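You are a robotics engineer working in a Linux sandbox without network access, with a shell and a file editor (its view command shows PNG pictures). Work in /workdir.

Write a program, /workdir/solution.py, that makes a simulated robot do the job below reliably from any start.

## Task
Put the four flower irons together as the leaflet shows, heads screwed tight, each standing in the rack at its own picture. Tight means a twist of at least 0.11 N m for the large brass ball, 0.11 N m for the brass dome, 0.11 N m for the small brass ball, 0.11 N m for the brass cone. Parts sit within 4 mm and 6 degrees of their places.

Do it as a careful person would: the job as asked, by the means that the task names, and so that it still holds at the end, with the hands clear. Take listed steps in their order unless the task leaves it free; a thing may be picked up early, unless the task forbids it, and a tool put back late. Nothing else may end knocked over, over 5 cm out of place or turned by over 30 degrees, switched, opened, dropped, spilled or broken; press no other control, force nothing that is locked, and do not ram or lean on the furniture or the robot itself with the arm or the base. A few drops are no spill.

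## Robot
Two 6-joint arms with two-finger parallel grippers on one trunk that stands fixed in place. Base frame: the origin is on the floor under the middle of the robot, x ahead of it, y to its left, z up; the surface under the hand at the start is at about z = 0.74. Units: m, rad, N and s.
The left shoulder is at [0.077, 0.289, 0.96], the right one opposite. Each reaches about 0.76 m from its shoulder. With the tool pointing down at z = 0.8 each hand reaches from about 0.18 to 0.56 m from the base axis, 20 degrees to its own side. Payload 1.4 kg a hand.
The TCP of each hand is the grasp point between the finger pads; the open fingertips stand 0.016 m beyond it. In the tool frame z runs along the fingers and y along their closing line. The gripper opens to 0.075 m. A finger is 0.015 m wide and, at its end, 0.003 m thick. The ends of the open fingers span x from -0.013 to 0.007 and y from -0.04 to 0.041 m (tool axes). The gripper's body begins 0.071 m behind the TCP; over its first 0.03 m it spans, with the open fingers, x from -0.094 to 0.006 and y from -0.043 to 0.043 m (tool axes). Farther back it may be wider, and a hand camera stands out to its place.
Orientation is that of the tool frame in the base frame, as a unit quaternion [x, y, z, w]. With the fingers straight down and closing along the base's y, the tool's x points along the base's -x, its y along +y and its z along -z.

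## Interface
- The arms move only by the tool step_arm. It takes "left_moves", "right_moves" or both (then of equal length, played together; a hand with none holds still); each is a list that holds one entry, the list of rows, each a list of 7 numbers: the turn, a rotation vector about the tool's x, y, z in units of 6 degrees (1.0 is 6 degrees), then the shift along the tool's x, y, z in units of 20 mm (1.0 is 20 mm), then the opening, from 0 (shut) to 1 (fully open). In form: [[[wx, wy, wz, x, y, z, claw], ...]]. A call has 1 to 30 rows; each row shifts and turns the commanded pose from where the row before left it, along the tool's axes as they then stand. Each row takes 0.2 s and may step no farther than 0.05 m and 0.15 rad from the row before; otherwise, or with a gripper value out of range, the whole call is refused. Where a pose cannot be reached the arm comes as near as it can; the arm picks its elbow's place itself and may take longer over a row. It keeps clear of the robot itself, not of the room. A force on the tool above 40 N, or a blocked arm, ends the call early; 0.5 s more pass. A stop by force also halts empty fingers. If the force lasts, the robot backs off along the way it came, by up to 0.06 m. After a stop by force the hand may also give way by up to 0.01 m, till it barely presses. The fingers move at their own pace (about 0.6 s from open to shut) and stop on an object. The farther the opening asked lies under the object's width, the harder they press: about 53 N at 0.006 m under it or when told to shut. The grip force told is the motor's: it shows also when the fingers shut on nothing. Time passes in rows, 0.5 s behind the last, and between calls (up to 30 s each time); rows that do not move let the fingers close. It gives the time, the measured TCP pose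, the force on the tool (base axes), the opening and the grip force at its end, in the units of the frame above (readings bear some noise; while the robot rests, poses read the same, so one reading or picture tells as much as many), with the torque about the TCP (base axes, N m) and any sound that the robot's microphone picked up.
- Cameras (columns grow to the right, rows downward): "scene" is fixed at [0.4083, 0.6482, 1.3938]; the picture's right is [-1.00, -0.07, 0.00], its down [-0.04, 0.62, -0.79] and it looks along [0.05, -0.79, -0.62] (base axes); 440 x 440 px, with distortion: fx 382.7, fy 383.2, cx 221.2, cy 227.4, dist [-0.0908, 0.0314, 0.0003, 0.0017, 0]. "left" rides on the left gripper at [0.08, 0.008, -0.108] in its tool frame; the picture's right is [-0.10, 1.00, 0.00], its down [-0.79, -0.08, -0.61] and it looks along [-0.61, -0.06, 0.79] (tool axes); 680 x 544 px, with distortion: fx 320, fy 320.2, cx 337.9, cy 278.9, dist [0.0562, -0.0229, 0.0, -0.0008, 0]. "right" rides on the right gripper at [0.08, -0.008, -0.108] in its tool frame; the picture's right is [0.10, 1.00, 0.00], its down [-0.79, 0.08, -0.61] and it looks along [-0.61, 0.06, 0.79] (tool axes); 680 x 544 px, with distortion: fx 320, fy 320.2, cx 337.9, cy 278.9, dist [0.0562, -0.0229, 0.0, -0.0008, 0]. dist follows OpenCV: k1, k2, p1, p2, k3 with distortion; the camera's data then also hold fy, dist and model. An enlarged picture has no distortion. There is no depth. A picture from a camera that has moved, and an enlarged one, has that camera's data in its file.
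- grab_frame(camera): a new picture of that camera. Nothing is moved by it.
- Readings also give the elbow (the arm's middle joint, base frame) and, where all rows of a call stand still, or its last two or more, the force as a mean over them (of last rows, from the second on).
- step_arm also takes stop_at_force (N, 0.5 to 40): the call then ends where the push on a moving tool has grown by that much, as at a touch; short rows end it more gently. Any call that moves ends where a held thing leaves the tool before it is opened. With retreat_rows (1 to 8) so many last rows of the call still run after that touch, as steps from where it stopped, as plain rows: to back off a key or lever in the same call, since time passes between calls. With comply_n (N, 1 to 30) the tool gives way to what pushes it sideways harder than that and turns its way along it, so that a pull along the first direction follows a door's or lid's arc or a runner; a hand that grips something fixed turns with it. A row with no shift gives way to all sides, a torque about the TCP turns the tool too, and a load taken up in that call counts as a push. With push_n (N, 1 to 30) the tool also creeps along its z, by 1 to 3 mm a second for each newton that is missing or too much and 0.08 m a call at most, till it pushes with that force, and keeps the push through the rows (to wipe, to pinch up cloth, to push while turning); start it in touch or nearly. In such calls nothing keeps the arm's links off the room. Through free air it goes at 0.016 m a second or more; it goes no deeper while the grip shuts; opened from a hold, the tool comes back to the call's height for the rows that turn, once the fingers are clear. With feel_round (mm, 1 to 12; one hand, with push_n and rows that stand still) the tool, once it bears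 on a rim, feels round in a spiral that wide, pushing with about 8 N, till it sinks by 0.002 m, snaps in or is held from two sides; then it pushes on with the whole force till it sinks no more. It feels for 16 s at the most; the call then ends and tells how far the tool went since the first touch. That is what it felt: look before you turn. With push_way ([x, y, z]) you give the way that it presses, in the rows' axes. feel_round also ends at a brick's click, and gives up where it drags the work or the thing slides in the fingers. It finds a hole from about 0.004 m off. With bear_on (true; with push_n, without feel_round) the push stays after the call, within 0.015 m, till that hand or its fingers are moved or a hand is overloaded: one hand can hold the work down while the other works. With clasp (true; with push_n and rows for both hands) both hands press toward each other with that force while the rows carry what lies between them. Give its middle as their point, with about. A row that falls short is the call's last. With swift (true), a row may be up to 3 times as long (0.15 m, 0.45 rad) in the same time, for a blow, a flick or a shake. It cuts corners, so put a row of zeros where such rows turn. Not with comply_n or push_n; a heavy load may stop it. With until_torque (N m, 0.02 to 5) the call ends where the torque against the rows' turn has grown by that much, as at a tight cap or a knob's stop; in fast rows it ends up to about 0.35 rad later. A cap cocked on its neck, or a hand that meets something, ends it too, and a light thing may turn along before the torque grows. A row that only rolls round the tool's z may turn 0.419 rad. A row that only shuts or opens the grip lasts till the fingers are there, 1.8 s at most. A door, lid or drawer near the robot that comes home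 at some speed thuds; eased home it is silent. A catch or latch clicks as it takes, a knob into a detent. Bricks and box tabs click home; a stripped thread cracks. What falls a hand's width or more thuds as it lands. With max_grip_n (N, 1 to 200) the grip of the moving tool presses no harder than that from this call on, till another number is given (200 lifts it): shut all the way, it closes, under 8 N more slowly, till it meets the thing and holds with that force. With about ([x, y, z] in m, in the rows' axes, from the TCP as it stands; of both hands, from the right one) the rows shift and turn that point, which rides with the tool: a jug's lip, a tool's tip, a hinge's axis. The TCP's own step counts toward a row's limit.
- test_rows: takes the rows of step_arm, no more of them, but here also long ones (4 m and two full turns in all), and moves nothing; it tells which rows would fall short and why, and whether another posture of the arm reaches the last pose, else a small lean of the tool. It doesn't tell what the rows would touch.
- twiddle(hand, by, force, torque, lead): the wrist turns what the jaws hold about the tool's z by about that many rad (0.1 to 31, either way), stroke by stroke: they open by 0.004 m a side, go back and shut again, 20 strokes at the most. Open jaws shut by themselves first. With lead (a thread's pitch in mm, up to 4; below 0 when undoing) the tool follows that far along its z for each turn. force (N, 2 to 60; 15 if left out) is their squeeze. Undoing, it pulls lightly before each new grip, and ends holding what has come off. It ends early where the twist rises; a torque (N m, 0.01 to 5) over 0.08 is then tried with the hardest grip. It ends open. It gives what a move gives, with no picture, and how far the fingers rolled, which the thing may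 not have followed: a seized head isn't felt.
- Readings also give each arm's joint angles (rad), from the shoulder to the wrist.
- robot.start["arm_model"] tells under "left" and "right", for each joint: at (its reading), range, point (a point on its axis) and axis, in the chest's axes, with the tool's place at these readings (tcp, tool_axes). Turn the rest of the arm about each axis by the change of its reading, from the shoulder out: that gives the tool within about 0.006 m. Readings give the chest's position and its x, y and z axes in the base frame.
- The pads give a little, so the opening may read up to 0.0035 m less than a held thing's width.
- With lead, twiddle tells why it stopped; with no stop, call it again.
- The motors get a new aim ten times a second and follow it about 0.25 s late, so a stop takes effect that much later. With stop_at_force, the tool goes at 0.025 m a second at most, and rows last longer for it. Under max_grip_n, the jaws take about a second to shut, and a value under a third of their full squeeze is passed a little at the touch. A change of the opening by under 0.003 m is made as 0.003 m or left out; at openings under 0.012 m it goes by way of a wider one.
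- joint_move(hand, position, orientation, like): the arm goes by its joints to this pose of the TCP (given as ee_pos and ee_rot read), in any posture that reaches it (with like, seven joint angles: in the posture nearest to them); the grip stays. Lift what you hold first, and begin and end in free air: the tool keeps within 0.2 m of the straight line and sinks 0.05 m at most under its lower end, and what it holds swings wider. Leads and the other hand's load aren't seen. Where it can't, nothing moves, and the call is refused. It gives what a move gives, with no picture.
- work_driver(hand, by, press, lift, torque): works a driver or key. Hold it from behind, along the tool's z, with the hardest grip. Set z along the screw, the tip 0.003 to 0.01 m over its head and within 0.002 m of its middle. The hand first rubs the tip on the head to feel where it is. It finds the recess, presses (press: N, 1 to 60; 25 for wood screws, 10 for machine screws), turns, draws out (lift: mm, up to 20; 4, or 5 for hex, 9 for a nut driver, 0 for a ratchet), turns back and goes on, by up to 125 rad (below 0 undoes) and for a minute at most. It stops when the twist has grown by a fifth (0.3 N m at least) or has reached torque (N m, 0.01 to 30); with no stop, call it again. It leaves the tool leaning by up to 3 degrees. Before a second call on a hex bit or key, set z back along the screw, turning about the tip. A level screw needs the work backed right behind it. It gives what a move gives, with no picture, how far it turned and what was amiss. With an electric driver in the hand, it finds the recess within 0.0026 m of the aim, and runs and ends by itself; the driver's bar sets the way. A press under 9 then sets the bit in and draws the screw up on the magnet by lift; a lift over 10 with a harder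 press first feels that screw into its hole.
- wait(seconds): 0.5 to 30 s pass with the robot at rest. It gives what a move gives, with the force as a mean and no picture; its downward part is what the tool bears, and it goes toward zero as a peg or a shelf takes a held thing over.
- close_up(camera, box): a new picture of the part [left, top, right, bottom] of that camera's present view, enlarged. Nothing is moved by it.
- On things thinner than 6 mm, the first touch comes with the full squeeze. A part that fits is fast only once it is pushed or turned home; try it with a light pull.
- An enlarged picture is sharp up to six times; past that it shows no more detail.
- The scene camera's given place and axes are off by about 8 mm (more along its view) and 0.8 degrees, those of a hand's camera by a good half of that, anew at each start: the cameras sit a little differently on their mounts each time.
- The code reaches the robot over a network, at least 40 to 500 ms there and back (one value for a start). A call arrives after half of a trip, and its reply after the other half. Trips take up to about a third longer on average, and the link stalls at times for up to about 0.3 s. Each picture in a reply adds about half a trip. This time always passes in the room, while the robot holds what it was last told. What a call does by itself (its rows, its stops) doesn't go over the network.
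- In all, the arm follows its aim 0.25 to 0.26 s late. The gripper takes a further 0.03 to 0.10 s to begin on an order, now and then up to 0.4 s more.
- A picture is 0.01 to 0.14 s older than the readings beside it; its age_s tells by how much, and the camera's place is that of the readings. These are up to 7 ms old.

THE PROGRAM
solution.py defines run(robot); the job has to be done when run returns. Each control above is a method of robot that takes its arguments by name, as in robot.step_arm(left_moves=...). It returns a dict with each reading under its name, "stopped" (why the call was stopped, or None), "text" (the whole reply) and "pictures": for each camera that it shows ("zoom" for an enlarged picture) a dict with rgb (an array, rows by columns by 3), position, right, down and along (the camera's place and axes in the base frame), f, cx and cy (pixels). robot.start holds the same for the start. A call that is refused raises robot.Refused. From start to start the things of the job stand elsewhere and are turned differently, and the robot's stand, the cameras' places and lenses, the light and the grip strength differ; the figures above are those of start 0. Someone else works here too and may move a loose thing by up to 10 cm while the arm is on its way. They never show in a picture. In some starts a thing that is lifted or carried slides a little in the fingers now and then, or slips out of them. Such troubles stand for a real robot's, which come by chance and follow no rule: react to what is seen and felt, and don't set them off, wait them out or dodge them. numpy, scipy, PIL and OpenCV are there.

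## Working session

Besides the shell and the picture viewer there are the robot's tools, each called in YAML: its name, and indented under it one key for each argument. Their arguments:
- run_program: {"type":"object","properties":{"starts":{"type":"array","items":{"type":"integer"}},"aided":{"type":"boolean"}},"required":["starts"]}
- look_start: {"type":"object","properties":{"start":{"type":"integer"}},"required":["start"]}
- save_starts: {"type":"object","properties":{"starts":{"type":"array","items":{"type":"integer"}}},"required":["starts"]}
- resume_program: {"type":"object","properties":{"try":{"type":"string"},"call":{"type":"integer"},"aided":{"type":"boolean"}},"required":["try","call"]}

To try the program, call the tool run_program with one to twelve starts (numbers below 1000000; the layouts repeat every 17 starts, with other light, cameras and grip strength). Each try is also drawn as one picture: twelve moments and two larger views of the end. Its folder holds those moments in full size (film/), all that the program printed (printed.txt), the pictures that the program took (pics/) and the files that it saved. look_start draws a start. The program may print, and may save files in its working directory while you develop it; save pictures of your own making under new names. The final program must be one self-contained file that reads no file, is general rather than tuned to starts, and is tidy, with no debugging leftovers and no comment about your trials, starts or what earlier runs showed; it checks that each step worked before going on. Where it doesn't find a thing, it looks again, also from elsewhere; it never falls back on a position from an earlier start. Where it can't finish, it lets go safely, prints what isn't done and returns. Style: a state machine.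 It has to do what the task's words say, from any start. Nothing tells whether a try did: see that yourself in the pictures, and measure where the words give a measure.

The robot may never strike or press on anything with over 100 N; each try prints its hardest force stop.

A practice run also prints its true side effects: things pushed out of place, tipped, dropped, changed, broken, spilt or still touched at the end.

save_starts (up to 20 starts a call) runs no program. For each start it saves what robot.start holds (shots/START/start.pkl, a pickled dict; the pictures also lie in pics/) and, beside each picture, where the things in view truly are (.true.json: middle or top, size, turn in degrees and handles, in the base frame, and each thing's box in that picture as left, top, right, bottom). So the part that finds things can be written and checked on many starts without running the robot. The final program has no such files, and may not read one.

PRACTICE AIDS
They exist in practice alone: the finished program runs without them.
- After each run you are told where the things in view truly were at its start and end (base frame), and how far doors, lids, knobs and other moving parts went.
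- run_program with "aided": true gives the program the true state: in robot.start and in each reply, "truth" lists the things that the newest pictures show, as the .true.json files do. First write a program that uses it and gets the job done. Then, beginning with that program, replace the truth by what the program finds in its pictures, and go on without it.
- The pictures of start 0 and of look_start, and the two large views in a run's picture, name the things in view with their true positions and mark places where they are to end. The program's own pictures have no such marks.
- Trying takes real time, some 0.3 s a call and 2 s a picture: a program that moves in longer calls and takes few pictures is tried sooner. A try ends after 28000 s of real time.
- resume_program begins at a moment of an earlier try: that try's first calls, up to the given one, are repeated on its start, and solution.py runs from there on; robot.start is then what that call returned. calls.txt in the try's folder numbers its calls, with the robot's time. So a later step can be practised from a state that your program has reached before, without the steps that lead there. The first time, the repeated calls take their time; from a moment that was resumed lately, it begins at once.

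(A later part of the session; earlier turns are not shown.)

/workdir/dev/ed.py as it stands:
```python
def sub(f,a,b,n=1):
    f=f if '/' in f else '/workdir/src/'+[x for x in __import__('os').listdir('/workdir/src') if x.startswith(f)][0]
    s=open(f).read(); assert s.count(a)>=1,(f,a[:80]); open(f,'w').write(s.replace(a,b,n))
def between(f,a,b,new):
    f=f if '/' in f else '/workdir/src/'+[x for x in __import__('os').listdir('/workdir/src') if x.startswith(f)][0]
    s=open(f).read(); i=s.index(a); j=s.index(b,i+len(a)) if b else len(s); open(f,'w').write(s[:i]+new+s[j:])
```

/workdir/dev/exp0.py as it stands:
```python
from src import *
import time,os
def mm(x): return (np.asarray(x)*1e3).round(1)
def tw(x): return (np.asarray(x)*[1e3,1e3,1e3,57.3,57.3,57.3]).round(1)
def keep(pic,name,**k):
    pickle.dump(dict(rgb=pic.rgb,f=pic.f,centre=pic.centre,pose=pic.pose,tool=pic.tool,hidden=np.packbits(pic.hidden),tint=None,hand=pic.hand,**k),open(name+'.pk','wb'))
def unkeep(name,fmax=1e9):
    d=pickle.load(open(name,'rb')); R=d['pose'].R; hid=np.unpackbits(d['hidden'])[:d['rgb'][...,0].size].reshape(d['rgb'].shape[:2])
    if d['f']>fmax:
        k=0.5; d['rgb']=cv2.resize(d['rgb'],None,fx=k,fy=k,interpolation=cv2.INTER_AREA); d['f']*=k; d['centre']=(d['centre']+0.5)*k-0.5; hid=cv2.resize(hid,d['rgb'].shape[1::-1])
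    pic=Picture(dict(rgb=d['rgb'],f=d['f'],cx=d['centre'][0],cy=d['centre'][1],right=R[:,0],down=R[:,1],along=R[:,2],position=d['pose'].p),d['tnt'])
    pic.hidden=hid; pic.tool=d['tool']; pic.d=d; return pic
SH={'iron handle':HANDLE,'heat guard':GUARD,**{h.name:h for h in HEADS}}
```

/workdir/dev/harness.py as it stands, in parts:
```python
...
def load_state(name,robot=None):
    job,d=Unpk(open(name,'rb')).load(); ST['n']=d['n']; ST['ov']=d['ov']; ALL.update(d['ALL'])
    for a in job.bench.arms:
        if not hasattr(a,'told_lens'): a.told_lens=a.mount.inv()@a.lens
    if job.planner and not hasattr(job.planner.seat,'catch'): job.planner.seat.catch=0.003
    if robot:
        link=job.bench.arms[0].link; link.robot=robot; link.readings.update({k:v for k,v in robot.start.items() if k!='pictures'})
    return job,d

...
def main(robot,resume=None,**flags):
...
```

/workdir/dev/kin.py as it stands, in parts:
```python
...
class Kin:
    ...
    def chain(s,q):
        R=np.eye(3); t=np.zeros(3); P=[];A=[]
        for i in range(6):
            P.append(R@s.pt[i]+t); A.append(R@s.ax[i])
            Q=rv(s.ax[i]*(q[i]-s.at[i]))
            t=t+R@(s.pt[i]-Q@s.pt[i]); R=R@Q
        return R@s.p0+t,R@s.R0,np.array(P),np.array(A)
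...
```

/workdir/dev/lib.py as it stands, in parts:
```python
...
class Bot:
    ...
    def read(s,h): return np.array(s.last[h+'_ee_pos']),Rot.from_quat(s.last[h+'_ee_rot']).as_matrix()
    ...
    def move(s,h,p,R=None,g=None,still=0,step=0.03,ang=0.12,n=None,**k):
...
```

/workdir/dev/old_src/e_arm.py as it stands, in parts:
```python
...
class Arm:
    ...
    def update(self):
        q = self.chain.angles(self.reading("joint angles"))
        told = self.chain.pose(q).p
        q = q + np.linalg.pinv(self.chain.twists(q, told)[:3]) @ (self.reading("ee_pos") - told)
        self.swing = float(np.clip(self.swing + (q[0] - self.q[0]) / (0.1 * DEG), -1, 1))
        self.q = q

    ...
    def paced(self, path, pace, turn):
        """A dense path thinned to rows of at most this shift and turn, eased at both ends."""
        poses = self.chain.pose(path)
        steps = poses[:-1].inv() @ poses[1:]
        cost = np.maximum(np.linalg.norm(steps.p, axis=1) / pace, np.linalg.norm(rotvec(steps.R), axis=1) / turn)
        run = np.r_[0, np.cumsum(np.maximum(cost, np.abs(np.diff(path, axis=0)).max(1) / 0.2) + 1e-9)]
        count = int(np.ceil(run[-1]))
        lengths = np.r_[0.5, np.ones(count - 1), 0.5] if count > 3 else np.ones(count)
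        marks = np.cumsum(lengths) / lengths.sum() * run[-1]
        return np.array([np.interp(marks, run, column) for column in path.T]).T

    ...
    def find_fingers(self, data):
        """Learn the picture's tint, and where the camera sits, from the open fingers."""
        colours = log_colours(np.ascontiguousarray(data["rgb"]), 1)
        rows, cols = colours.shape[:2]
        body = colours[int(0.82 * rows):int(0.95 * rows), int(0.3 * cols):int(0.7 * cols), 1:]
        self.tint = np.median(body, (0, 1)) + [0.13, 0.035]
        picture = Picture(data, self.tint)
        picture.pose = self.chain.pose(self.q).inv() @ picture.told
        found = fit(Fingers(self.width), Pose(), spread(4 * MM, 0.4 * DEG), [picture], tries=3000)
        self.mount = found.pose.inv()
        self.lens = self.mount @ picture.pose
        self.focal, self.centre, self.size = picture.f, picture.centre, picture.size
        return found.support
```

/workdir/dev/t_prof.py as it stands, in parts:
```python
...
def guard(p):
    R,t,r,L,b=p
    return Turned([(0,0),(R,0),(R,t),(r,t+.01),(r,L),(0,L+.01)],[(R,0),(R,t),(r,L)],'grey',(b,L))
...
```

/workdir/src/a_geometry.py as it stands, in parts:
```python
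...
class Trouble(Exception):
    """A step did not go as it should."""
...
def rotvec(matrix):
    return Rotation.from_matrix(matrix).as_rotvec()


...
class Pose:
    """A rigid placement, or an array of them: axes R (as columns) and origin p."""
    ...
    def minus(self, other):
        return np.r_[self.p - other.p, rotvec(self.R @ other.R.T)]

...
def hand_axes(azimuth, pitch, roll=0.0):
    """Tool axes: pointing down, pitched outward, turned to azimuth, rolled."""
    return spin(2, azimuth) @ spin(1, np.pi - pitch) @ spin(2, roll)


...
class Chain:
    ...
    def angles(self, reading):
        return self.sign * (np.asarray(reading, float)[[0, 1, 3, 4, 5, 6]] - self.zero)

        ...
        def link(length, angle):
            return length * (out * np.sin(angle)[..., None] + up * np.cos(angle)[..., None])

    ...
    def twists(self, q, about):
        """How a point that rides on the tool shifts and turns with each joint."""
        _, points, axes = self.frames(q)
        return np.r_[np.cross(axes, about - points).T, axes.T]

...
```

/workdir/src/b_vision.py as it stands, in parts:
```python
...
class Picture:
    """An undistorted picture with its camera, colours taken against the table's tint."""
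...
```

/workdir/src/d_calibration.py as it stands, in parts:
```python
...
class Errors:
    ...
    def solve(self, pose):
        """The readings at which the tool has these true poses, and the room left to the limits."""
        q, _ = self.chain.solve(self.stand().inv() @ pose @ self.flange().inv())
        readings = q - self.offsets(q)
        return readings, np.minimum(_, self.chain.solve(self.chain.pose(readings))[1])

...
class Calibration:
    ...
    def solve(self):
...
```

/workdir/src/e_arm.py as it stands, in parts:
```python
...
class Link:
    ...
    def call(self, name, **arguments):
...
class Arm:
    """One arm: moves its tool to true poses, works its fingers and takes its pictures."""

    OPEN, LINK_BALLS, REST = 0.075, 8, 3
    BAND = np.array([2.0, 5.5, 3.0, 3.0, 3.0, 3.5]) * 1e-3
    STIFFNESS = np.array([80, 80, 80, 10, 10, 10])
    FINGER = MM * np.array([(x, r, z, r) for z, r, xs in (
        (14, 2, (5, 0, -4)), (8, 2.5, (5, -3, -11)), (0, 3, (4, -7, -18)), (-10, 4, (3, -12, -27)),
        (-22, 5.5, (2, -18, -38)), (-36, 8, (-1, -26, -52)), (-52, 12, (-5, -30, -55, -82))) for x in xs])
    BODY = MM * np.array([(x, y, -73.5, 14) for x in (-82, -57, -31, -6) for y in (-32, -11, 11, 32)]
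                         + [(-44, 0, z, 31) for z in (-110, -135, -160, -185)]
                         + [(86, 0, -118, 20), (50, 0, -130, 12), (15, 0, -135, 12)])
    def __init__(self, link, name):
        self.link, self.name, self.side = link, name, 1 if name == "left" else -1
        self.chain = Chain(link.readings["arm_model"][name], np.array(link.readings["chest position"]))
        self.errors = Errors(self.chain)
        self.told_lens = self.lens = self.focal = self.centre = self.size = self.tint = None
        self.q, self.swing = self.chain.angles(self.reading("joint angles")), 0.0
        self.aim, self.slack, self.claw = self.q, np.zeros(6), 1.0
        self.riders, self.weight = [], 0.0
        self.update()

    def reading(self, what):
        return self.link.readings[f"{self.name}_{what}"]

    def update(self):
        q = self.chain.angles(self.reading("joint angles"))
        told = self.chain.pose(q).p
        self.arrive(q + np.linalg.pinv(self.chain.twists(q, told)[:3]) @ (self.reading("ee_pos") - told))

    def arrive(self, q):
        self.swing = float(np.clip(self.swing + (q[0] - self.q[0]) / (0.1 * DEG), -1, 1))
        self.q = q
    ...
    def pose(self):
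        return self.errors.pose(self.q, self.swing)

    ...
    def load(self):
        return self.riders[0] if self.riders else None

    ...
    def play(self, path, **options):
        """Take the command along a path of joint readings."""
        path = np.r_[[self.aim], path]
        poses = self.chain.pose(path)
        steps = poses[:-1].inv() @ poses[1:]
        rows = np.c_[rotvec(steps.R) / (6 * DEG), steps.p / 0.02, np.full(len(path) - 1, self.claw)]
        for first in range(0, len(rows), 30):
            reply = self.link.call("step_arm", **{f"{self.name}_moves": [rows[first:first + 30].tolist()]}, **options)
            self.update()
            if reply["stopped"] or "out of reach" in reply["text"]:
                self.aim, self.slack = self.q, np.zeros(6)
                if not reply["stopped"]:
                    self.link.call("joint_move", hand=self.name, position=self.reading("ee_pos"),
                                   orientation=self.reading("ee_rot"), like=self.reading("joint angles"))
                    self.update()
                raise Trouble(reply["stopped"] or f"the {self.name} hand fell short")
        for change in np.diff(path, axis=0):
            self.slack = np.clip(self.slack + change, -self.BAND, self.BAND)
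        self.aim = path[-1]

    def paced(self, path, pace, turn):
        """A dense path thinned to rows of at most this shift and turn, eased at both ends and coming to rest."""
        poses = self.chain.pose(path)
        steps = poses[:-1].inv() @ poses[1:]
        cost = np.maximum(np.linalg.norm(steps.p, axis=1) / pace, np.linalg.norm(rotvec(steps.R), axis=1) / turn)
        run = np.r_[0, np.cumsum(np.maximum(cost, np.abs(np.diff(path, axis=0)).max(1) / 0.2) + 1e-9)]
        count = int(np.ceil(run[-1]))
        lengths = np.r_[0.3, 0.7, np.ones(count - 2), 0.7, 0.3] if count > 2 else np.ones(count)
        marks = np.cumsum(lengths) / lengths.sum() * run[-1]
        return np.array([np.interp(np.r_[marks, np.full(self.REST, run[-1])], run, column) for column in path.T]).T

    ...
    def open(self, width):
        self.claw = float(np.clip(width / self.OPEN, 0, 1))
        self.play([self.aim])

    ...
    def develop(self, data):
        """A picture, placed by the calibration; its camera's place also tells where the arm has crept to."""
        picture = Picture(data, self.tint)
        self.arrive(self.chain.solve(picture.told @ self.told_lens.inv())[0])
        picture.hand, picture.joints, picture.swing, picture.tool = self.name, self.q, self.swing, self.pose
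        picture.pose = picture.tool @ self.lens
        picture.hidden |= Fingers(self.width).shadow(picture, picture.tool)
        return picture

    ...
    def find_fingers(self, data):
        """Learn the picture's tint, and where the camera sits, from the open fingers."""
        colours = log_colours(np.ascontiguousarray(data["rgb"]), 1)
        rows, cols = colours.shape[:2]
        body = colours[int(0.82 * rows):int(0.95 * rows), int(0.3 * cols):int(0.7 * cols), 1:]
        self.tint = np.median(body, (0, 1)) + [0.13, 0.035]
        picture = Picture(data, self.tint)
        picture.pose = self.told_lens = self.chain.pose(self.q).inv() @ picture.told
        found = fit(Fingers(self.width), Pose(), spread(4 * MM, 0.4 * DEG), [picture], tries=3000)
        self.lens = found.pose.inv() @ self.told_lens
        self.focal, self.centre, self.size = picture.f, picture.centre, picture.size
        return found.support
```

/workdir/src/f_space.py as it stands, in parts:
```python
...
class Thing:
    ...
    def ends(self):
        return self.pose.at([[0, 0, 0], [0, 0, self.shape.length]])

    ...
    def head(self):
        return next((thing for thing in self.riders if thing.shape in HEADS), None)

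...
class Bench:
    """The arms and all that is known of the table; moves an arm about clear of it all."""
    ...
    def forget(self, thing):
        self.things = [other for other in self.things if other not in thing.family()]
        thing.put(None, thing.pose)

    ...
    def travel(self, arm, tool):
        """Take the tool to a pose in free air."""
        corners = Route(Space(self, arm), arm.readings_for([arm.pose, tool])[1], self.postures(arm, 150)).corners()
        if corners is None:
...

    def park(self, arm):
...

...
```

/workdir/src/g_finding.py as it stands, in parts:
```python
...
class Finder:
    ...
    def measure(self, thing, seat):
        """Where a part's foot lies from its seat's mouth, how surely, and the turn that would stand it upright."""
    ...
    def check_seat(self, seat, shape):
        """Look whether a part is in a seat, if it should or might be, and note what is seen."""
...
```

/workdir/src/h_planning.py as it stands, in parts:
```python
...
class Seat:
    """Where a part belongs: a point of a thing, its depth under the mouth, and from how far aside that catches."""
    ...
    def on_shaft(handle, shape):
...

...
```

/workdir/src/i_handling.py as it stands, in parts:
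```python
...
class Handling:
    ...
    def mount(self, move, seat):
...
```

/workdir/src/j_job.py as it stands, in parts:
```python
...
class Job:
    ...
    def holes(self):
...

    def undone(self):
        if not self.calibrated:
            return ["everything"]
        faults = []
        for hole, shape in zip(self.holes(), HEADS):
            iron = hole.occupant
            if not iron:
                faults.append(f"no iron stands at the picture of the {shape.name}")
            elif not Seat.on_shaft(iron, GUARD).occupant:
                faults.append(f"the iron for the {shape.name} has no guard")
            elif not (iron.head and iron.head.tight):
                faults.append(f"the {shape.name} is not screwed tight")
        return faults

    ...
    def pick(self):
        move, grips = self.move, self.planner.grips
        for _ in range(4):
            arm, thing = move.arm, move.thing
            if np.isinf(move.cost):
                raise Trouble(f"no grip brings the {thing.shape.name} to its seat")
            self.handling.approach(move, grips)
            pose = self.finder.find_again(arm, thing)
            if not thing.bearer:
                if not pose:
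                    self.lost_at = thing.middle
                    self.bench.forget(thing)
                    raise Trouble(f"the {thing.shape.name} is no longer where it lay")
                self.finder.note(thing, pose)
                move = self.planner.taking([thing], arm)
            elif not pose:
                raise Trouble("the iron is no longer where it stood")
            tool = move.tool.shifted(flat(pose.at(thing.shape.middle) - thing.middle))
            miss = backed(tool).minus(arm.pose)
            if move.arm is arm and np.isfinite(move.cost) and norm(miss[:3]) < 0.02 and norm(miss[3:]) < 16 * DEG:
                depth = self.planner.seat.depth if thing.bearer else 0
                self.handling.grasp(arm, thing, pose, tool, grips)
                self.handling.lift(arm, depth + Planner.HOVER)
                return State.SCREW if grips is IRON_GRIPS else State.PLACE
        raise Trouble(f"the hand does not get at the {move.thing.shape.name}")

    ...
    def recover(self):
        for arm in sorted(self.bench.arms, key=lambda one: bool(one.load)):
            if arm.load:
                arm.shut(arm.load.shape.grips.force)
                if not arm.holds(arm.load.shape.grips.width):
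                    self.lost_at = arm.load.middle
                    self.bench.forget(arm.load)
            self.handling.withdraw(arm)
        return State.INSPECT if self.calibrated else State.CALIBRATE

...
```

```bash
cd /workdir && grep -v "nudge\|fit#" runs/031_start3/log.txt | cut -c1-200
```

```text
 453    0.0 STATE screw | screwing the large brass ball tight | real 1
 453    0.0  > hold_up
 454  844.9    sweep r 2 to [343.7  61.  851.3] miss [-1.6 -0.9  1.2  0.  -0.6  0.1]
 455  846.5    shut r 200 got 54.8 F [ 1.2  1.7 -3.6] T [0. 0. 0.] w 21.4
 456  846.5      crept r [ 0.2  1.1 -0.6 -0.  -0.   0.2]
 456  846.5    in hand foot [56.6  0.5 29.8] slant 68.9 side -0.3
 458  853.5    sweep l 2 to [326.4  84.2 988. ] miss [ 0.7 -3.7  0.6  0.  -0.3 -0.3]
 459  853.5    look#342 moved [ 2.7 -0.7 -0. ] true ([0.342, 0.079, 0.945], 11, 130.0) ([0.355, 0.068, 0.857], 11, -148.0) dist 89.6
 461  858.2      crept l [ 0.3  1.2  0.3  0.  -0.   0. ]
 461  858.2    look#343 moved [ 0.1 -0.1  0.5] true ([0.342, 0.079, 0.945], 11, 130.0) ([0.355, 0.068, 0.857], 11, -148.0) dist 89.6
 462  861.5  > lean
 463  861.5      crept l [-0.6  0.6  0.2  0.1 -0.  -0.1]
 463  861.5    look#344 moved [-1.5 -0.  -0.2] true ([0.342, 0.079, 0.945], 11, 130.0) ([0.355, 0.068, 0.857], 11, -148.0) dist 89.6
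 465  866.0    settle l [-0.3 -2.1  1.2  0.2 -0.3  0.2] -> [-0.1 -0.6  1.7 -0.2 -0.1 -0.1] F [ 1.8 -0.8 -0.1] T [ 0.    0.02 -0.04] w 51.9
 466  868.8    shut l 15 got 11.4 F [ 1.  -0.6  0.1] T [-0.01  0.   -0.02] w 30.0
 467  869.9    shut r 12 got 13.9 F [ 0.1  0.9 -2.3] T [-0.06  0.06  0.05] w 21.8
 471  879.0    settle l [ 3.   1.6  1.3  0.3 -0.8  0.2] -> [-0.1 -0.9  0.5 -0.1  0.1 -0.1] F [ 2.9 -0.3  0.5] T [-0.05  0.07 -0.06] w 30.0
 472  880.7    shut r 200 got 54.0 F [ 0.3  0.9 -1.6] T [-0.1   0.05  0.09] w 21.2
 474  882.0      crept r [ 0.3  1.1 -0.5  0.  -0.   0.2]
 474  882.0    in hand foot [61.3  0.3  0.9] slant 94.0 side -0.3
 474  882.0  > turn_tight
 475  882.0    look#346 moved [-0.8  1.1  0.8] true ([0.371, 0.105, 0.94], 25, 130.0) ([0.356, 0.07, 0.858], 25, -153.0) dist 90.4
 477  892.8   TWIST -0.019 screwer F [ 2.4 -1.4  0. ] T [ 0.01  0.01 -0.03] w 52.1 holder F [ 0.3  0.5 -3. ] T [-0.03  0.01  0.02] w 21.2
 479  898.9      crept l [ 0.1  2.1 -0.2  0.1  0.   0.1]
 479  898.9    look#347 moved [ 0.4 -0.3 -0.4] true ([0.371, 0.105, 0.939], 25, 130.0) ([0.356, 0.07, 0.858], 25, -153.0) dist 89.5
 481  903.4    settle l [ 0.5 -2.1  0.9  0.1 -0.1  0.3] -> [ 1.8  0.   0.5 -0.2 -0.3 -0.1] F [ 2.2 -0.4  0.1] T [-0.02 -0.01 -0.01] w 52.1
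 482  906.0    shut l 15 got 12.0 F [-0.2 -0.1 -0.1] T [ 0.02 -0.02  0.04] w 30.2
 483  912.1   TWIST 0.018 screwer F [ 2.5 -1.1  0.7] T [-0.07  0.08  0.04] w 30.2 holder F [ 1.   0.6 -2.4] T [-0.02  0.01  0.02] w 21.2
 486  919.5      crept l [-0.2  2.3 -0.   0.1  0.  -0. ]
 486  919.5    look#348 moved [ 0.   0.5 -1.5] true ([0.37, 0.104, 0.938], 25, -23.0) ([0.355, 0.07, 0.857], 25, -154.0) dist 89.1
 487  922.0    settle l [-0.1 -1.6 -0.9 -0.1 -0.5  0.2] -> [-0.1  0.8 -0.8  0.1 -0.1 -0.3] F [1.  0.1 0.5] T [ 0.03  0.   -0.02] w 51.2
 488  924.5    shut l 15 got 15.3 F [3.2 0.2 0.1] T [-0.02  0.08 -0.02] w 30.0
 489  930.6   TWIST 0.026 screwer F [ 3.2 -1.   1.7] T [-0.07  0.08  0.01] w 30.0 holder F [-0.2 -0.2 -2.5] T [ 0.01 -0.02 -0.02] w 21.2
 492  938.1      crept l [-0.1  2.2  0.   0.   0.  -0. ]
 492  938.1    look#349 moved [ 0.1 -1.3 -0.5] true ([0.371, 0.103, 0.937], 25, -175.0) ([0.355, 0.069, 0.857], 25, -154.0) dist 88.4
 493  940.6    settle l [ 0.8 -2.6  0.9  0.  -0.4  0.1] -> [-0.5  1.1 -0.2 -0.   0.1 -0.4] F [ 2.4 -0.4  0.7] T [-0.01  0.01 -0.04] w 52.1
 494  943.4    shut l 15 got 12.4 F [-1.3 -0.5  1. ] T [-0.03 -0.02  0.01] w 30.4
 495  949.4   TWIST 0.028 screwer F [ 3.3 -0.5  0.8] T [-0.04  0.13  0.01] w 30.2 holder F [-0.5  0.2 -1.9] T [ 0.    0.01 -0.01] w 21.2
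 498  956.9      crept l [-0.1  2.2 -0.2  0.1  0.1  0. ]
 498  956.9    look#350 moved [ 0.6 -0.4 -1.2] true ([0.372, 0.103, 0.936], 26, 36.0) ([0.355, 0.068, 0.857], 26, -154.0) dist 88.1
 499  959.5    settle l [ 1.5 -0.9 -0.6 -0.  -0.4  0. ] -> [ 0.3  0.9 -0.6  0.  -0.3 -0.3] F [-0.8 -0.2  0.1] T [-0.03  0.04 -0.02] w 51.2
 500  962.4    shut l 15 got 14.0 F [-1.1  0.3 -0.2] T [ 0.03 -0.05 -0.02] w 30.2
 501  968.5   TWIST 0.044 screwer F [ 2.5 -0.1  0.1] T [ 0.01 -0.02  0.11] w 30.2 holder F [ 0.6 -0.2 -2.4] T [-0.03  0.13 -0.04] w 21.2
 504  976.0      crept l [ 0.2  2.2 -0.3  0.1  0.   0. ]
 504  976.0    look#351 moved [ 0.4 -0.5 -0.4] true ([0.372, 0.103, 0.936], 26, -110.0) ([0.355, 0.068, 0.857], 26, -155.0) dist 88.1
 504  976.0    settle l [ 0.5 -0.9 -0.3  0.  -0.6  0.1] -> [ 0.5 -0.9 -0.3  0.  -0.6  0.1] F [1.5 0.6 0.2] T [ 0.    0.   -0.01] w 52.3
 505  979.3    shut l 15 got 12.9 F [ 0.2 -0.1  0.7] T [-0.04 -0.02  0.04] w 30.4
 506  985.4   TWIST 0.010 screwer F [ 2.1 -1.5  0. ] T [-0.04  0.06  0.04] w 30.2 holder F [-0.7  0.1 -1.5] T [-0.01  0.02  0.03] w 21.2
 509  992.9      crept l [-0.3  2.1 -0.5  0.1 -0.   0. ]
 509  992.9    look#352 moved [ 0.1  0.3 -1.6] true ([0.372, 0.103, 0.934], 26, 102.0) ([0.355, 0.068, 0.856], 26, -155.0) dist 87.2
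 509  992.9    settle l [ 0.4 -0.8 -0.7  0.  -0.6  0.2] -> [ 0.4 -0.8 -0.7  0.  -0.6  0.2] F [ 1.8 -0.3  0.2] T [0.01 0.02 0.  ] w 51.2
 510  996.1    shut l 15 got 13.9 F [ 8.2 -1.9  0.8] T [-0.02  0.17 -0.1 ] w 30.2
 511 1002.4   TWIST 0.040 screwer F [3.1 1.  0. ] T [-0.04  0.06  0.04] w 30.0 holder F [-0.1  0.9 -2.5] T [ 0.01 -0.08  0.  ] w 21.2
 514 1009.9      crept l [-0.1  2.4 -0.4  0.1 -0.  -0. ]
 514 1009.9    look#353 moved [0.1 0.  0.1] true ([0.372, 0.102, 0.934], 26, -48.0) ([0.355, 0.068, 0.856], 26, -155.0) dist 86.8
 516 1014.5    settle l [ 1.6 -1.4  0.1  0.1 -0.4  0.2] -> [ 0.6  0.5  0.8 -0.  -0.1  0.1] F [ 2.4 -0.5  0.7] T [ 0.01 -0.04  0.  ] w 52.1
 517 1017.4    shut l 15 got 11.4 F [0.7 0.3 0.1] T [ 0.   -0.07  0.06] w 30.2
 518 1023.6   TWIST 0.010 screwer F [ 2.7 -0.3 -0.4] T [-0.1   0.02  0.02] w 30.0 holder F [-0.8  0.1 -1.7] T [-0.05  0.04 -0.02] w 21.2
 521 1031.0      crept l [-0.3  2.2 -0.2  0.1 -0.  -0. ]
 521 1031.0    look#354 moved [-0.5  0.7  0.6] true ([0.371, 0.103, 0.935], 26, 161.0) ([0.355, 0.069, 0.857], 26, -155.0) dist 86.6
 522 1033.6    settle l [-0.4  0.6  1.1 -0.  -0.7  0.3] -> [ 0.3  0.3 -0.3  0.   0.  -0. ] F [ 1.6 -0.1  0.8] T [ 0.03  0.02 -0.05] w 52.1
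 523 1036.3    shut l 15 got 14.2 F [-2.3 -0.2 -0.6] T [-0.04 -0.08  0.04] w 30.2
 524 1042.4   TWIST 0.044 screwer F [ 3.4 -0.4  0.9] T [-0.01  0.04  0.07] w 30.0 holder F [-1.4  0.6 -1.9] T [-0.07  0.05 -0.02] w 21.2
 527 1049.9      crept l [-0.1  2.2 -0.2  0.   0.   0.1]
 527 1049.9    look#355 moved [ 0.1  0.1 -0.6] true ([0.371, 0.103, 0.934], 26, 8.0) ([0.355, 0.069, 0.857], 26, -155.0) dist 85.7
 527 1049.9    settle l [ 0.7 -0.  -0.6  0.1 -0.5  0.6] -> [ 0.7 -0.  -0.6  0.1 -0.5  0.6] F [ 1.  -0.5 -0.2] T [ 0.01 -0.01  0.01] w 52.1
 528 1053.2    shut l 21 got 16.8 F [-6.1  1.9  0. ] T [-0.04  0.02 -0.06] w 30.2
 529 1059.3   TWIST 0.090 screwer F [ 2.5 -0.2  0.2] T [0.02 0.02 0.13] w 30.0 holder F [-0.4 -0.4  0. ] T [ 0.01  0.08 -0.09] w 21.2
 532 1066.7      crept l [-0.2  2.2 -0.2  0.   0.1  0. ]
 532 1066.7    look#356 moved [ 0.2 -1.5 -0.1] true ([0.372, 0.102, 0.935], 26, -140.0) ([0.355, 0.068, 0.857], 26, -155.0) dist 86.8
 534 1070.8    settle l [ 1.9 -1.7  0.1  0.1 -0.6  0.4] -> [ 0.1  0.5 -0.3 -0.   0.1 -0.1] F [1.8 0.2 0.5] T [-0.05  0.02 -0.01] w 52.1
 535 1073.1    shut l 25 got 21.1 F [ 5.1 -1.5 -0.1] T [-0.05 -0.07  0.08] w 30.0
 536 1079.3   TWIST 0.193 screwer F [ 3.6 -1.   0.5] T [ 0.01 -0.01  0.26] w 30.0 holder F [-1.   0.5 -1.7] T [-0.09  0.   -0.15] w 21.2
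 539 1087.0      crept l [-0.   2.  -0.2  0.1 -0.   0. ]
 539 1087.0    look#357 moved [ 0.1 -1.1 -0.7] true ([0.373, 0.101, 0.934], 26, 124.0) ([0.357, 0.067, 0.857], 26, -157.0) dist 85.7
 540 1089.5    settle l [ 1.5 -1.7 -0.5  0.1 -0.6  0.2] -> [-0.8  0.3 -0.6  0.2  0.2  0.2] F [ 2.7 -0.4  1. ] T [-0.04  0.03 -0.03] w 52.1
 541 1091.9    shut l 25 got 21.4 F [ 1.8 -0.2  0.1] T [0.05 0.09 0.  ] w 30.0
 542 1098.5   TWIST 0.216 screwer F [ 3.4 -2.4  0.7] T [0.04 0.02 0.24] w 29.6 holder F [-1.1 -0.6 -1.7] T [-0.13 -0.01 -0.19] w 21.2
 545 1105.0      crept r [ 1.5 -3.5 -0.1 -0.5 -0.4 -0.9]
 545 1105.0    in hand foot [61.4  0.4 -0.3] slant 94.9 side -0.3
 545 1105.0  > lean
 546 1105.0      crept l [ 0.3  1.4 -0.2  0.   0.  -0. ]
 546 1105.0    look#359 moved [-1.4  1.7  1.7] true ([0.372, 0.102, 0.935], 26, 122.0) ([0.356, 0.067, 0.858], 26, -157.0) dist 86.1
 548 1110.3    settle l [-1.   2.7  2.5 -1.1 -0.4 -0.6] -> [-2.5  0.8 -1.8  0.1  0.6  0. ] F [0.6 0.6 0.6] T [0.04 0.05 0.03] w 51.7
 549 1113.0    shut l 21 got 17.3 F [ 8.  -1.9  0.5] T [ 0.22  0.06 -0.06] w 30.0
 550 1114.1    shut r 12 got 14.5 F [ 0.3 -0.1 -1.3] T [-0.09 -0.03 -0.1 ] w 21.8
 553 1121.9    settle l [-4.7 -1.5  0.2 -0.5 -0.2 -0.3] -> [-0.7 -0.4  0.6 -0.1  0.7 -0.2] F [0.6 0.7 0.1] T [ 0.02 -0.06  0.06] w 30.0
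 554 1123.0    shut r 200 got 54.5 F [-0.4  0.1 -2.1] T [ 0.06 -0.04 -0.03] w 21.4
 557 1129.2    shut r 40 got 35.0 F [ 0.8 -0.1 -2.5] T [-0.04  0.04 -0.04] w 21.6
 558 1129.2      crept r [ 0.7  0.7 -0.5 -0.  -0.   0.1]
 558 1129.2    in hand foot [56.4  0.3 34.7] slant 65.8 side -0.1
 558 1129.2 STATE place | screwing the large brass ball tight | real 358
 558 1129.2   leaving right cost 0.3 handle mid [349.1  66.7 857.7] tilt 13 head 160 tool [543.6  84.2 818.2] tilt 66 az 24 place None
 558 1129.2  > mount
 559 1134.3    sweep l 2 to [294.8 357.1 991.6] miss [-4.8  2.9 -1.6  0.1 -0.2  0.2]
 560 1139.0    sweep r 2 to [542.3  87.1 880.3] miss [ 1.4 -3.  -4.6 -0.   0.5 -0.3]
 561 1139.0      crept r [ 1.2 -0.  -0.6 -0.   0.  -0.1]
 561 1139.0    in hand foot [56.3  0.4 35.1] slant 65.5 side -0.2
 561 1139.0  > watch
 562 1143.9    sweep l 1 to [579.2 195.  869.8] miss [ 1.8 -1.6  0.6 -0.3 -0.4  0.1]
 562 1143.9  > lead_in
 563 1143.9    in hand foot [56.2  0.4 35.6] slant 65.1 side -0.2
 564 1143.9   MEASURE [ 0.3  2.6 25.7] sd [0.1 0.1 0.2] tilt [0.2 0.5] true mid-axis [0.3 3.3] z 883.0 tilt 0 base tilt 0
 566 1148.4      crept r [ 1.2 -0.2 -0.4 -0.   0.  -0.1]
 566 1148.4    in hand foot [56.2  0.4 35.7] slant 64.9 side -0.2
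 567 1148.4   MEASURE [ 0.8  1.2 16.4] sd [0.1 0.1 0.1] tilt [0.  0.3] true mid-axis [1.3 1.3] z 874.0 tilt 0 base tilt 0
 569 1152.9      crept r [ 0.7  0.6 -0.8  0.   0.  -0. ]
 569 1152.9    in hand foot [56.3  0.4 35.5] slant 64.8 side -0.2
 570 1152.9   MEASURE [-0.6 -0.4  5. ] sd [0.1 0.1 0.1] tilt [-0.2  0.3] true mid-axis [-0.7 -0.7] z 863.0 tilt 0 base tilt 0
 572 1157.5      crept r [ 1.2  0.2 -0.6 -0.1 -0.  -0. ]
 572 1157.5    in hand foot [54.4  0.4 34.1] slant 66.0 side -0.2
 573 1157.5   MEASURE [ 0.2 -0.4 -9.3] sd [0.1 0.1 0.7] tilt [0.1 0.2] true mid-axis [ 0.3 -0.7] z 847.0 tilt 0 base tilt 0
 574 1162.6  > release
 577 1170.0     glide r want [-23.9 -10.8  23.1   0.    0.    0. ] miss [-0.3 -0.9  3.8  0.2 -0.3  0.1] F [ 1.6  1.3 -0.6]
 579 1170.0      crept r [ 0.9  0.6 -0.6 -0.1 -0.  -0.1]
 579 1170.0   MEASURE [  1.1  -0.  -35.3] sd [0.1 0.1 0.4] tilt [-0.2  0.1] true mid-axis [1.3 0.3] z 822.0 tilt 0 base tilt 0
 579 1170.0 STATE choose | screwing the large brass ball tight | real 407
 579 1170.0 stopped
 579 1170.0 END real 407
```

```bash
cd /workdir && head -c 600 runs/031_start3/calls.txt; ls runs/031_start3/pics | head -5; ls runs/027_start3/pics | head -4; cat > dev/t_lens.py <<'E'
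from harness import *
job,d=load_state('/workdir/runs/027_start3/s0453_screw.pkl')
S=pickle.load(open('/workdir/shots/3/start.pkl','rb'))
class R: start=S
b=Bench(R)
for a,a0 in zip(job.bench.arms,b.arms):
    p=Picture(S['pictures'][a.name],np.zeros(2)); t=a0.chain.pose(a0.q).inv()@p.told
    print(a.name,mm(t.p),mm(a.told_lens.p),tw(t.minus(a.told_lens)), tw(a0.chain.pose(a0.q).minus(Pose(Rotation.from_quat(S[a.name+'_ee_rot']).as_matrix(),S[a.name+'_ee_pos']))))
E
cd dev; python3 t_lens.py
```

```text
1 3.1 s step_arm
2 5.7 s step_arm
3 6.1 s grab_frame
4 9.7 s step_arm
5 14.1 s step_arm
6 14.6 s grab_frame
7 18.7 s step_arm
8 19.1 s grab_frame
9 22.4 s step_arm
10 22.9 s grab_frame
11 26.4 s step_arm
12 26.8 s grab_frame
13 30.0 s step_arm
14 30.4 s grab_frame
15 33.7 s step_arm
16 34.1 s grab_frame
17 37.3 s step_arm
18 37.7 s grab_frame
19 42.9 s step_arm
20 43.3 s grab_frame
21 46.5 s step_arm
22 47.0 s grab_frame
23 50.9 s step_arm
24 55.3 s step_arm
25 55.8 s grab_frame
26 59.5 s step_arm
27 59.9 s grab_frame
28 62.8 s step_arm
29 63.2 s grab_frame
30 66.6 s step_arm
31 67.0 s grab_fr506_zoom.json
506_zoom.png
509_zoom.json
509_zoom.png
512_zoom.json
000_left.json
000_left.png
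000_right.json
000_right.png
left [  81.1    8.4 -107.1] [  81.1    8.4 -107.1] [-0.  0.  0. -0.  0.  0.] [-0.   0.  -0.   0.1 -0.   0. ]
right [  78.9   -7.3 -108.4] [  78.9   -7.3 -108.4] [ 0.  0. -0. -0.  0. -0.] [-0. -0.  0. -0. -0. -0.]
```

```bash
cd /workdir && cat > solution.py <<'E'
import sys; sys.path.insert(0,'/workdir/dev')
from harness import *
def run(robot):
    b=Bench(robot); a=b.arms[0]; a.find_fingers(robot.start['pictures']['left'])
    ee=lambda: Pose(Rotation.from_quat(a.reading('ee_rot')).as_matrix(),a.reading('ee_pos'))
    b.park(b.arms[1])
    for az,pitch,roll,rest in ((0,0,0,0),(0,0,80,0),(0,0,-80,3),(0,60,0,0),(-30,30,-60,3),(20,-20,70,0)):
        Arm.REST=rest
        b.travel(a,Pose(hand_axes(az*DEG,pitch*DEG,roll*DEG),[0.36,0.15,0.98]))
        e0=ee(); q0=a.q
        k=a.chain.pose(a.chain.angles(a.reading('joint angles')))
        p=Picture(a.link.call('grab_frame',camera='left')['pictures']['left'],a.tint)
        z=Picture(a.link.call('close_up',camera='left',box=[100,100,300,260])['pictures']['zoom'],a.tint)
        a.link.call('wait',seconds=2); e1=ee()
        p1=Picture(a.link.call('grab_frame',camera='left')['pictures']['left'],a.tint)
        print(az,pitch,roll,rest,'creep',tw(e1.minus(e0)),'chain-ee',tw(k.minus(e0)),'cam',mm((e0.inv()@p.told).p),'zoom',mm((e0.inv()@z.told).p),'later',mm((e1.inv()@p1.told).p), 'base diff',tw(p1.told.minus(e1@a.told_lens)))
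E
```

```text
(no output)
```

run_program:
  starts: [3]
  aided: true

```text
start 3: the program crashed; ended at 46 s after 26 calls; force stops 0; side effects: none; picture: runs/032_start3/film.png
truly, at the start (base frame, m): iron rack middle [0.563, -0.016, 0.764], turned -86.0 degrees; iron handle middle [0.377, 0.276, 0.757], turned -76.0 degrees; heat guard middle [0.411, 0.02, 0.757], turned -171.0 degrees; iron handle middle [0.39, 0.223, 0.757], turned -76.0 degrees; heat guard middle [0.267, 0.128, 0.757], turned -63.0 degrees; iron handle middle [0.403, 0.173, 0.757], turned -76.0 degrees; heat guard middle [0.308, -0.354, 0.757], turned -25.0 degrees; iron handle middle [0.416, 0.119, 0.757], turned -76.0 degrees; heat guard middle [0.548, -0.217, 0.757], turned 147.0 degrees; large brass ball middle [0.471, -0.07, 0.754], turned 70.0 degrees; brass dome middle [0.318, -0.283, 0.755], turned -65.0 degrees; small brass ball middle [0.282, -0.177, 0.749], turned -158.0 degrees; brass cone middle [0.294, -0.04, 0.749], turned 43.0 degrees; handle rest middle [0.376, 0.193, 0.745], turned -76.0 degrees; peg board middle [0.418, -0.16, 0.748], turned -90.0 degrees; stem sleeve middle [0.314, 0.4, 0.759], turned -90.0 degrees
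truly, at the end (base frame, m): iron rack middle [0.563, -0.016, 0.764], turned -86.0 degrees; iron handle middle [0.377, 0.276, 0.757], turned -76.0 degrees; heat guard middle [0.411, 0.02, 0.757], turned -171.0 degrees; iron handle middle [0.39, 0.223, 0.757], turned -76.0 degrees; heat guard middle [0.267, 0.128, 0.757], turned -63.0 degrees; iron handle middle [0.403, 0.173, 0.757], turned -76.0 degrees; heat guard middle [0.308, -0.354, 0.757], turned -25.0 degrees; iron handle middle [0.416, 0.119, 0.757], turned -76.0 degrees; heat guard middle [0.548, -0.217, 0.757], turned 147.0 degrees; large brass ball middle [0.471, -0.07, 0.754], turned 70.0 degrees; brass dome middle [0.318, -0.283, 0.755], turned -65.0 degrees; small brass ball middle [0.282, -0.177, 0.749], turned -158.0 degrees; brass cone middle [0.294, -0.04, 0.749], turned 43.0 degrees; handle rest middle [0.376, 0.193, 0.745], turned -76.0 degrees; stem sleeve middle [0.314, 0.4, 0.759], turned -90.0 degrees; peg board middle [0.418, -0.16, 0.748], turned -90.0 degrees
0 0 0 0 creep [ 0.5 -0.1  0.1 -0.  -0.1  0.1] chain-ee [-0.1 -0.6  0.2 -0.1 -0.1 -0. ] cam [  80.6    8.3 -106.9] zoom [  80.6    8.3 -106.9] later [  80.8    8.5 -107. ] base diff [ 0.3  0.2 -0.1 -0.1 -0.1 -0. ]
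0 0 80 0 creep [-0.1  0.1 -0.1  0.1  0.1 -0. ] chain-ee [-0.3  0.2 -0.3  0.1  0.2 -0. ] cam [  80.7    7.1 -107.9] zoom [  80.7    7.1 -107.9] later [  80.8    6.9 -107.9] base diff [-1.4 -0.6  0.7 -0.   0.1  0. ]
0 0 -80 3 creep [ 0.1  0.1  0.  -0.  -0.2  0. ] chain-ee [ 0.1 -0.2  0.1  0.1 -0.1  0. ] cam [  79.7    9.  -107.2] zoom [  79.7    9.  -107.2] later [  79.8    8.8 -107.4] base diff [-0.2  1.4  0.3  0.2  0.1  0. ]
0 60 0 0 creep [-0.1  0.  -0.1  0.   0.   0. ] chain-ee [-0.4 -0.1  0.4  0.  -0.1  0. ] cam [  80.5    8.2 -108.7] zoom [  80.6    8.2 -108.7] later [  80.5    8.2 -108.7] base diff [-1.1 -0.2  1.3 -0.1 -0.   0. ]
-30 30 -60 3 creep [ 0.1  0.   0.1  0.  -0.1  0. ] chain-ee [ 0.1  0.2  0.3  0.1 -0.1 -0. ] cam [  80.6    9.2 -108.2] zoom [  80.5    9.1 -108.2] later [  80.3    9.  -108.4] base diff [-0.2  1.3  1.  -0.   0.1  0. ]
Traceback (most recent call last):
  File "solution.py", line 9, in run
    b.travel(a,Pose(hand_axes(az*DEG,pitch*DEG,roll*DEG),[0.36,0.15,0.98]))
    ~~~~~~~~^^^^^^^^^^^^^^^^^^^^^^^^^^^^^^^^^^^^^^^^^^^^^^^^^^^^^^^^^^^^^^^
  File "/workdir/src/f_space.py", line 239, in travel
    corners = Route(Space(self, arm), arm.readings_for([arm.pose, tool])[1], self.postures(arm, 150)).corners()
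                                      ~~~~~~~~~~~~~~~~^^^^^^^^^^^^^^^^^^
  File "/workdir/src/e_arm.py", line 127, in readings_for
    raise Trouble(f"the {self.name} hand cannot reach there")
src.Trouble: the left hand cannot reach there
```

```bash
cd /workdir && python3 - <<'E'
import sys; sys.path.insert(0,'dev')
from ed import *
sub('e','''        self.arrive(q + np.linalg.pinv(self.chain.twists(q, told)[:3]) @ (self.reading("ee_pos") - told))

    def arrive(self, q):
''','''        q = q + np.linalg.pinv(self.chain.twists(q, told)[:3]) @ (self.reading("ee_pos") - told)
''')
sub('e','''        """A picture, placed by the calibration; its camera's place also tells where the arm has crept to."""
        picture = Picture(data, self.tint)
        self.arrive(self.chain.solve(picture.told @ self.told_lens.inv())[0])
''','''        """A picture, placed by the newest readings and the calibration."""
        picture = Picture(data, self.tint)
        self.update()
''')
sub('e','self.told_lens = self.lens = self.focal','self.lens = self.focal')
sub('e','picture.pose = self.told_lens = self.chain','picture.pose = self.chain')
sub('e','found.pose.inv() @ self.told_lens','found.pose.inv() @ picture.pose')
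sub('e','OPEN, LINK_BALLS, REST = 0.075, 8, 3','OPEN, LINK_BALLS = 0.075, 8')
sub('e','eased at both ends and coming to rest.','eased at both ends.')
sub('e','np.r_[marks, np.full(self.REST, run[-1])]','marks')
sub('e','''        rows = np.c_[rotvec(steps.R) / (6 * DEG), steps.p / 0.02, np.full(len(path) - 1, self.claw)]
''','''        rows = np.c_[rotvec(steps.R) / (6 * DEG), steps.p / 0.02, np.full(len(path) - 1, self.claw)]
''')
sub('e','''        """Take the command along a path of joint readings."""
        path = np.r_[[self.aim], path]
''','''        """Take the command along a path of joint readings, and let the arm come to rest."""
        path = np.r_[[self.aim], path, path[-1:]]
''')
s=open('dev/harness.py').read()
s=s.replace("""    for a in job.bench.arms:
        if not hasattr(a,'told_lens'): a.told_lens=a.mount.inv()@a.lens
""","")
open('dev/harness.py','w').write(s)
E
grep -n "told" src/*.py; cat src/d*.py
```

```text
src/b_vision.py:43:        self.told = Pose(Rotation.from_matrix(axes).as_matrix(), data["position"])
src/b_vision.py:44:        self.pose = self.told
src/e_arm.py:48:        told = self.chain.pose(q).p
src/e_arm.py:49:        q = q + np.linalg.pinv(self.chain.twists(q, told)[:3]) @ (self.reading("ee_pos") - told)
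src/e_arm.py:211:        picture.pose = self.chain.pose(self.q).inv() @ picture.told


# ---------------------------------------------------------------- calibration

class Errors:
    """How an arm truly lies against its readings."""

    JOINTS, SAG, PLAY, FLANGE, BASE = slice(0, 6), slice(6, 10), 10, slice(11, 17), slice(17, 22)
    PRIOR = np.r_[np.full(6, 1.6 * DEG), DEG * np.array([0.07, 0.1, 0.5, 0.5]), 0.05 * DEG,
                  np.full(3, 1.8 * MM), np.full(3, 1.0 * DEG), np.full(3, 6 * MM), np.full(2, 0.5 * DEG)]
    USUAL = np.r_[np.zeros(6), DEG * np.array([0.08, 0, 0.4, 0.1]), 0.08 * DEG, np.zeros(11)]
    READING = 0.8e-3

    def __init__(self, chain):
        self.chain = chain
        self.values = self.USUAL.copy()

    def offsets(self, q, swing=0.0):
        """True joint angles less their readings; swing is the way that the first joint last went."""
        sag = np.r_[0, self.values[self.SAG], 0] * self.chain.loads(q)
        return self.values[self.JOINTS] + sag - np.eye(6)[0] * self.values[self.PLAY] * swing

    def flange(self):
        return Pose().nudged(self.values[self.FLANGE])

    def stand(self):
        shift, tilt = np.split(self.values[self.BASE], [3])
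        return Pose().turned(rot(np.r_[tilt, 0]), self.chain.base).shifted(shift)

    def pose(self, q, swing=0.0):
        """The tool's true pose at these readings."""
        return self.stand() @ self.chain.pose(q + self.offsets(q, swing)) @ self.flange()

    def solve(self, pose):
        """The readings at which the tool has these true poses, and the room left to the limits."""
        q, _ = self.chain.solve(self.stand().inv() @ pose @ self.flange().inv())
        readings = q - self.offsets(q)
        return readings, np.minimum(_, self.chain.solve(self.chain.pose(readings))[1])

    def slopes(self, q, swing, about):
        """How a point that rides on the tool shifts and turns with each value."""
        joints, tool = self.chain.twists(q + self.offsets(q, swing), about), self.pose(q, swing)

        def rigid(axes, origin):
            return np.block([[axes, np.cross(axes.T, about - origin).T], [np.zeros((3, 3)), axes]])

        return np.c_[joints, (joints * self.chain.loads(q))[:, 1:5], -swing * joints[:, 0],
                     rigid(tool.R, tool.p), rigid(np.eye(3), self.chain.base)[:, :5]]

    def jitter(self, q, about):
        """The covariance of such a point's pose that comes from the readings' coarseness."""
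        joints = self.chain.twists(q, about)
        return joints @ joints.T * self.READING ** 2


class Calibration:
    """Finds both arms' errors and the rack's place from all the hand cameras' views of the rack."""

    SIZE = len(Errors.PRIOR)

    def __init__(self, errors):
        self.errors = errors
        self.racks, self.views = [], []
        self.covariance = np.diag(np.tile(Errors.PRIOR, 2) ** 2)

    def rack(self, index=-1):
        x, y, z, yaw = self.racks[index]
        return Pose(spin(2, yaw), [x, y, z])

    def new_rack(self, pose):
        """Begin with the rack at another place; earlier views keep the place that they saw."""
        self.racks.append(np.r_[pose.p[:2], TABLE_Z, heading(pose.R[:, 0])])

    def turn_rack(self):
        """Take the rack the other way round."""
        self.racks = [rack + [0, 0, 0, np.pi] for rack in self.racks]
        self.views = [(*view[:3], view[3] @ Pose(spin(2, np.pi)), *view[4:]) for view in self.views]

    def add(self, picture, found):
        middle = found.pose @ Pose(p=Rack.middle)
        doubt = np.linalg.inv(found.information + np.eye(6)) + spread(0.3 * MM, 0.06 * DEG)
        doubt += self.errors[picture.hand].jitter(picture.joints, middle.p)
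        self.views.append((picture.hand, picture.joints, picture.swing, picture.tool.inv() @ middle,
                           len(self.racks) - 1, np.linalg.inv(doubt)))
        self.solve()

    def slopes(self, hand, q, swing, about):
        slope = np.zeros((6, 2 * self.SIZE + 4 * len(self.racks)))
        first = HANDS.index(hand) * self.SIZE
        slope[:, first:first + self.SIZE] = self.errors[hand].slopes(q, swing, about)
        return slope

    def solve(self):
        size = 2 * self.SIZE
        for _ in range(3):
            weights = np.r_[np.tile(Errors.PRIOR, 2), np.tile([0.3, 0.3, 0.5 * MM, 1], len(self.racks))] ** -2.0
            drift = np.concatenate([self.errors[hand].values - Errors.USUAL for hand in HANDS]
                                   + [[0, 0, rack[2] - TABLE_Z, 0] for rack in self.racks])
            normal, pull = np.diag(weights), -weights * drift
            for hand, q, swing, in_hand, index, information in self.views:
                seen = self.errors[hand].pose(q, swing) @ in_hand
                miss = seen.minus(self.rack(index) @ Pose(p=Rack.middle))
                slope = self.slopes(hand, q, swing, seen.p)
                slope[[0, 1, 2, 5], size + 4 * index + np.arange(4)] = -1
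                if len(self.views) > 8:
                    information = information / (1 + miss @ information @ miss / 40)
                normal += slope.T @ information @ slope
                pull -= slope.T @ information @ miss
            self.covariance = np.linalg.inv(normal)
            step = self.covariance @ pull
            for hand, part in zip(HANDS, np.split(step[:size], 2)):
                self.errors[hand].values = self.errors[hand].values + part
            self.racks = list(self.racks + step[size:].reshape(-1, 4))

    def doubt(self, picture, about):
        """The covariance, against the rack, of a pose at this point as the picture shows it."""
        slope = self.slopes(picture.hand, picture.joints, picture.swing, about)
        slope[[0, 1, 2, 5], np.arange(-4, 0)] = -1
        slope[:3, -1] = -np.cross(UP, about - self.rack().p)
        jitter = self.errors[picture.hand].jitter(picture.joints, about)
        return slope @ self.covariance @ slope.T + jitter + spread(0.5 * MM, 0.15 * DEG)
```

```bash
cd /workdir && python3 - <<'E'
import sys; sys.path.insert(0,'dev')
from ed import *
sub('j','''            if np.isinf(move.cost):
                raise Trouble(f"no grip brings the {thing.shape.name} to its seat")
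''','''            if np.isinf(move.cost):
                self.lose(thing)
                raise Trouble(f"no grip brings the {thing.shape.name} to its seat")
''')
sub('j','''                    self.lost_at = thing.middle
                    self.bench.forget(thing)
''','''                    self.lose(thing)
''')
sub('j','''                    self.lost_at = arm.load.middle
                    self.bench.forget(arm.load)
''','''                    self.lose(arm.load)
''')
sub('j','''    def undone(self):
''','''    def lose(self, thing):
        """Have a thing searched for anew, beginning where it was last."""
        self.lost_at = thing.middle
        self.bench.forget(thing)

    def undone(self):
''')
sub('j','''        for hole, shape in zip(self.holes(), HEADS):
            if self.finder.check_seat(hole, HANDLE):
                for part in (GUARD, shape):
                    self.finder.check_seat(Seat.on_shaft(hole.occupant, part), part)
''','''        for hole, shape in zip(self.holes(), HEADS):
            if self.finder.check_seat(hole, HANDLE):
                self.finder.check_iron(hole.occupant, shape)
''')
s=open('src/g_finding.py').read()
s=s.rstrip('\n')+'''

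    def check_iron(self, iron, shape):
        """Look whether an iron has its guard and its head, and whether a tight head is right down on the guard."""
        seats = [Seat.on_shaft(iron, part) for part in (GUARD, shape)]
        if all([self.check_seat(seat, part) for seat, part in zip(seats, (GUARD, shape))]) and iron.head.tight:
            offset, doubt, _ = self.measure(iron.head, Seat(seats[0].occupant, UP * GUARD.length, 0, 0))
            if offset[2] > 2 * MM + np.sqrt(doubt[2, 2]):
                iron.head.tight = False
                raise Trouble(f"the {shape.name} is not screwed right down")
'''
open('src/g_finding.py','w').write(s)
E
cat > solution.py <<'E'
import sys; sys.path.insert(0,'/workdir/dev')
from harness import *
def run(robot):
    N=[0]
    def stop(s,n):
        N[0]+=n=='recover'
        return N[0]>=6
    main(robot,stop=stop)
E
cd dev && python3 -c "import harness"
```

```text
(no output)
```

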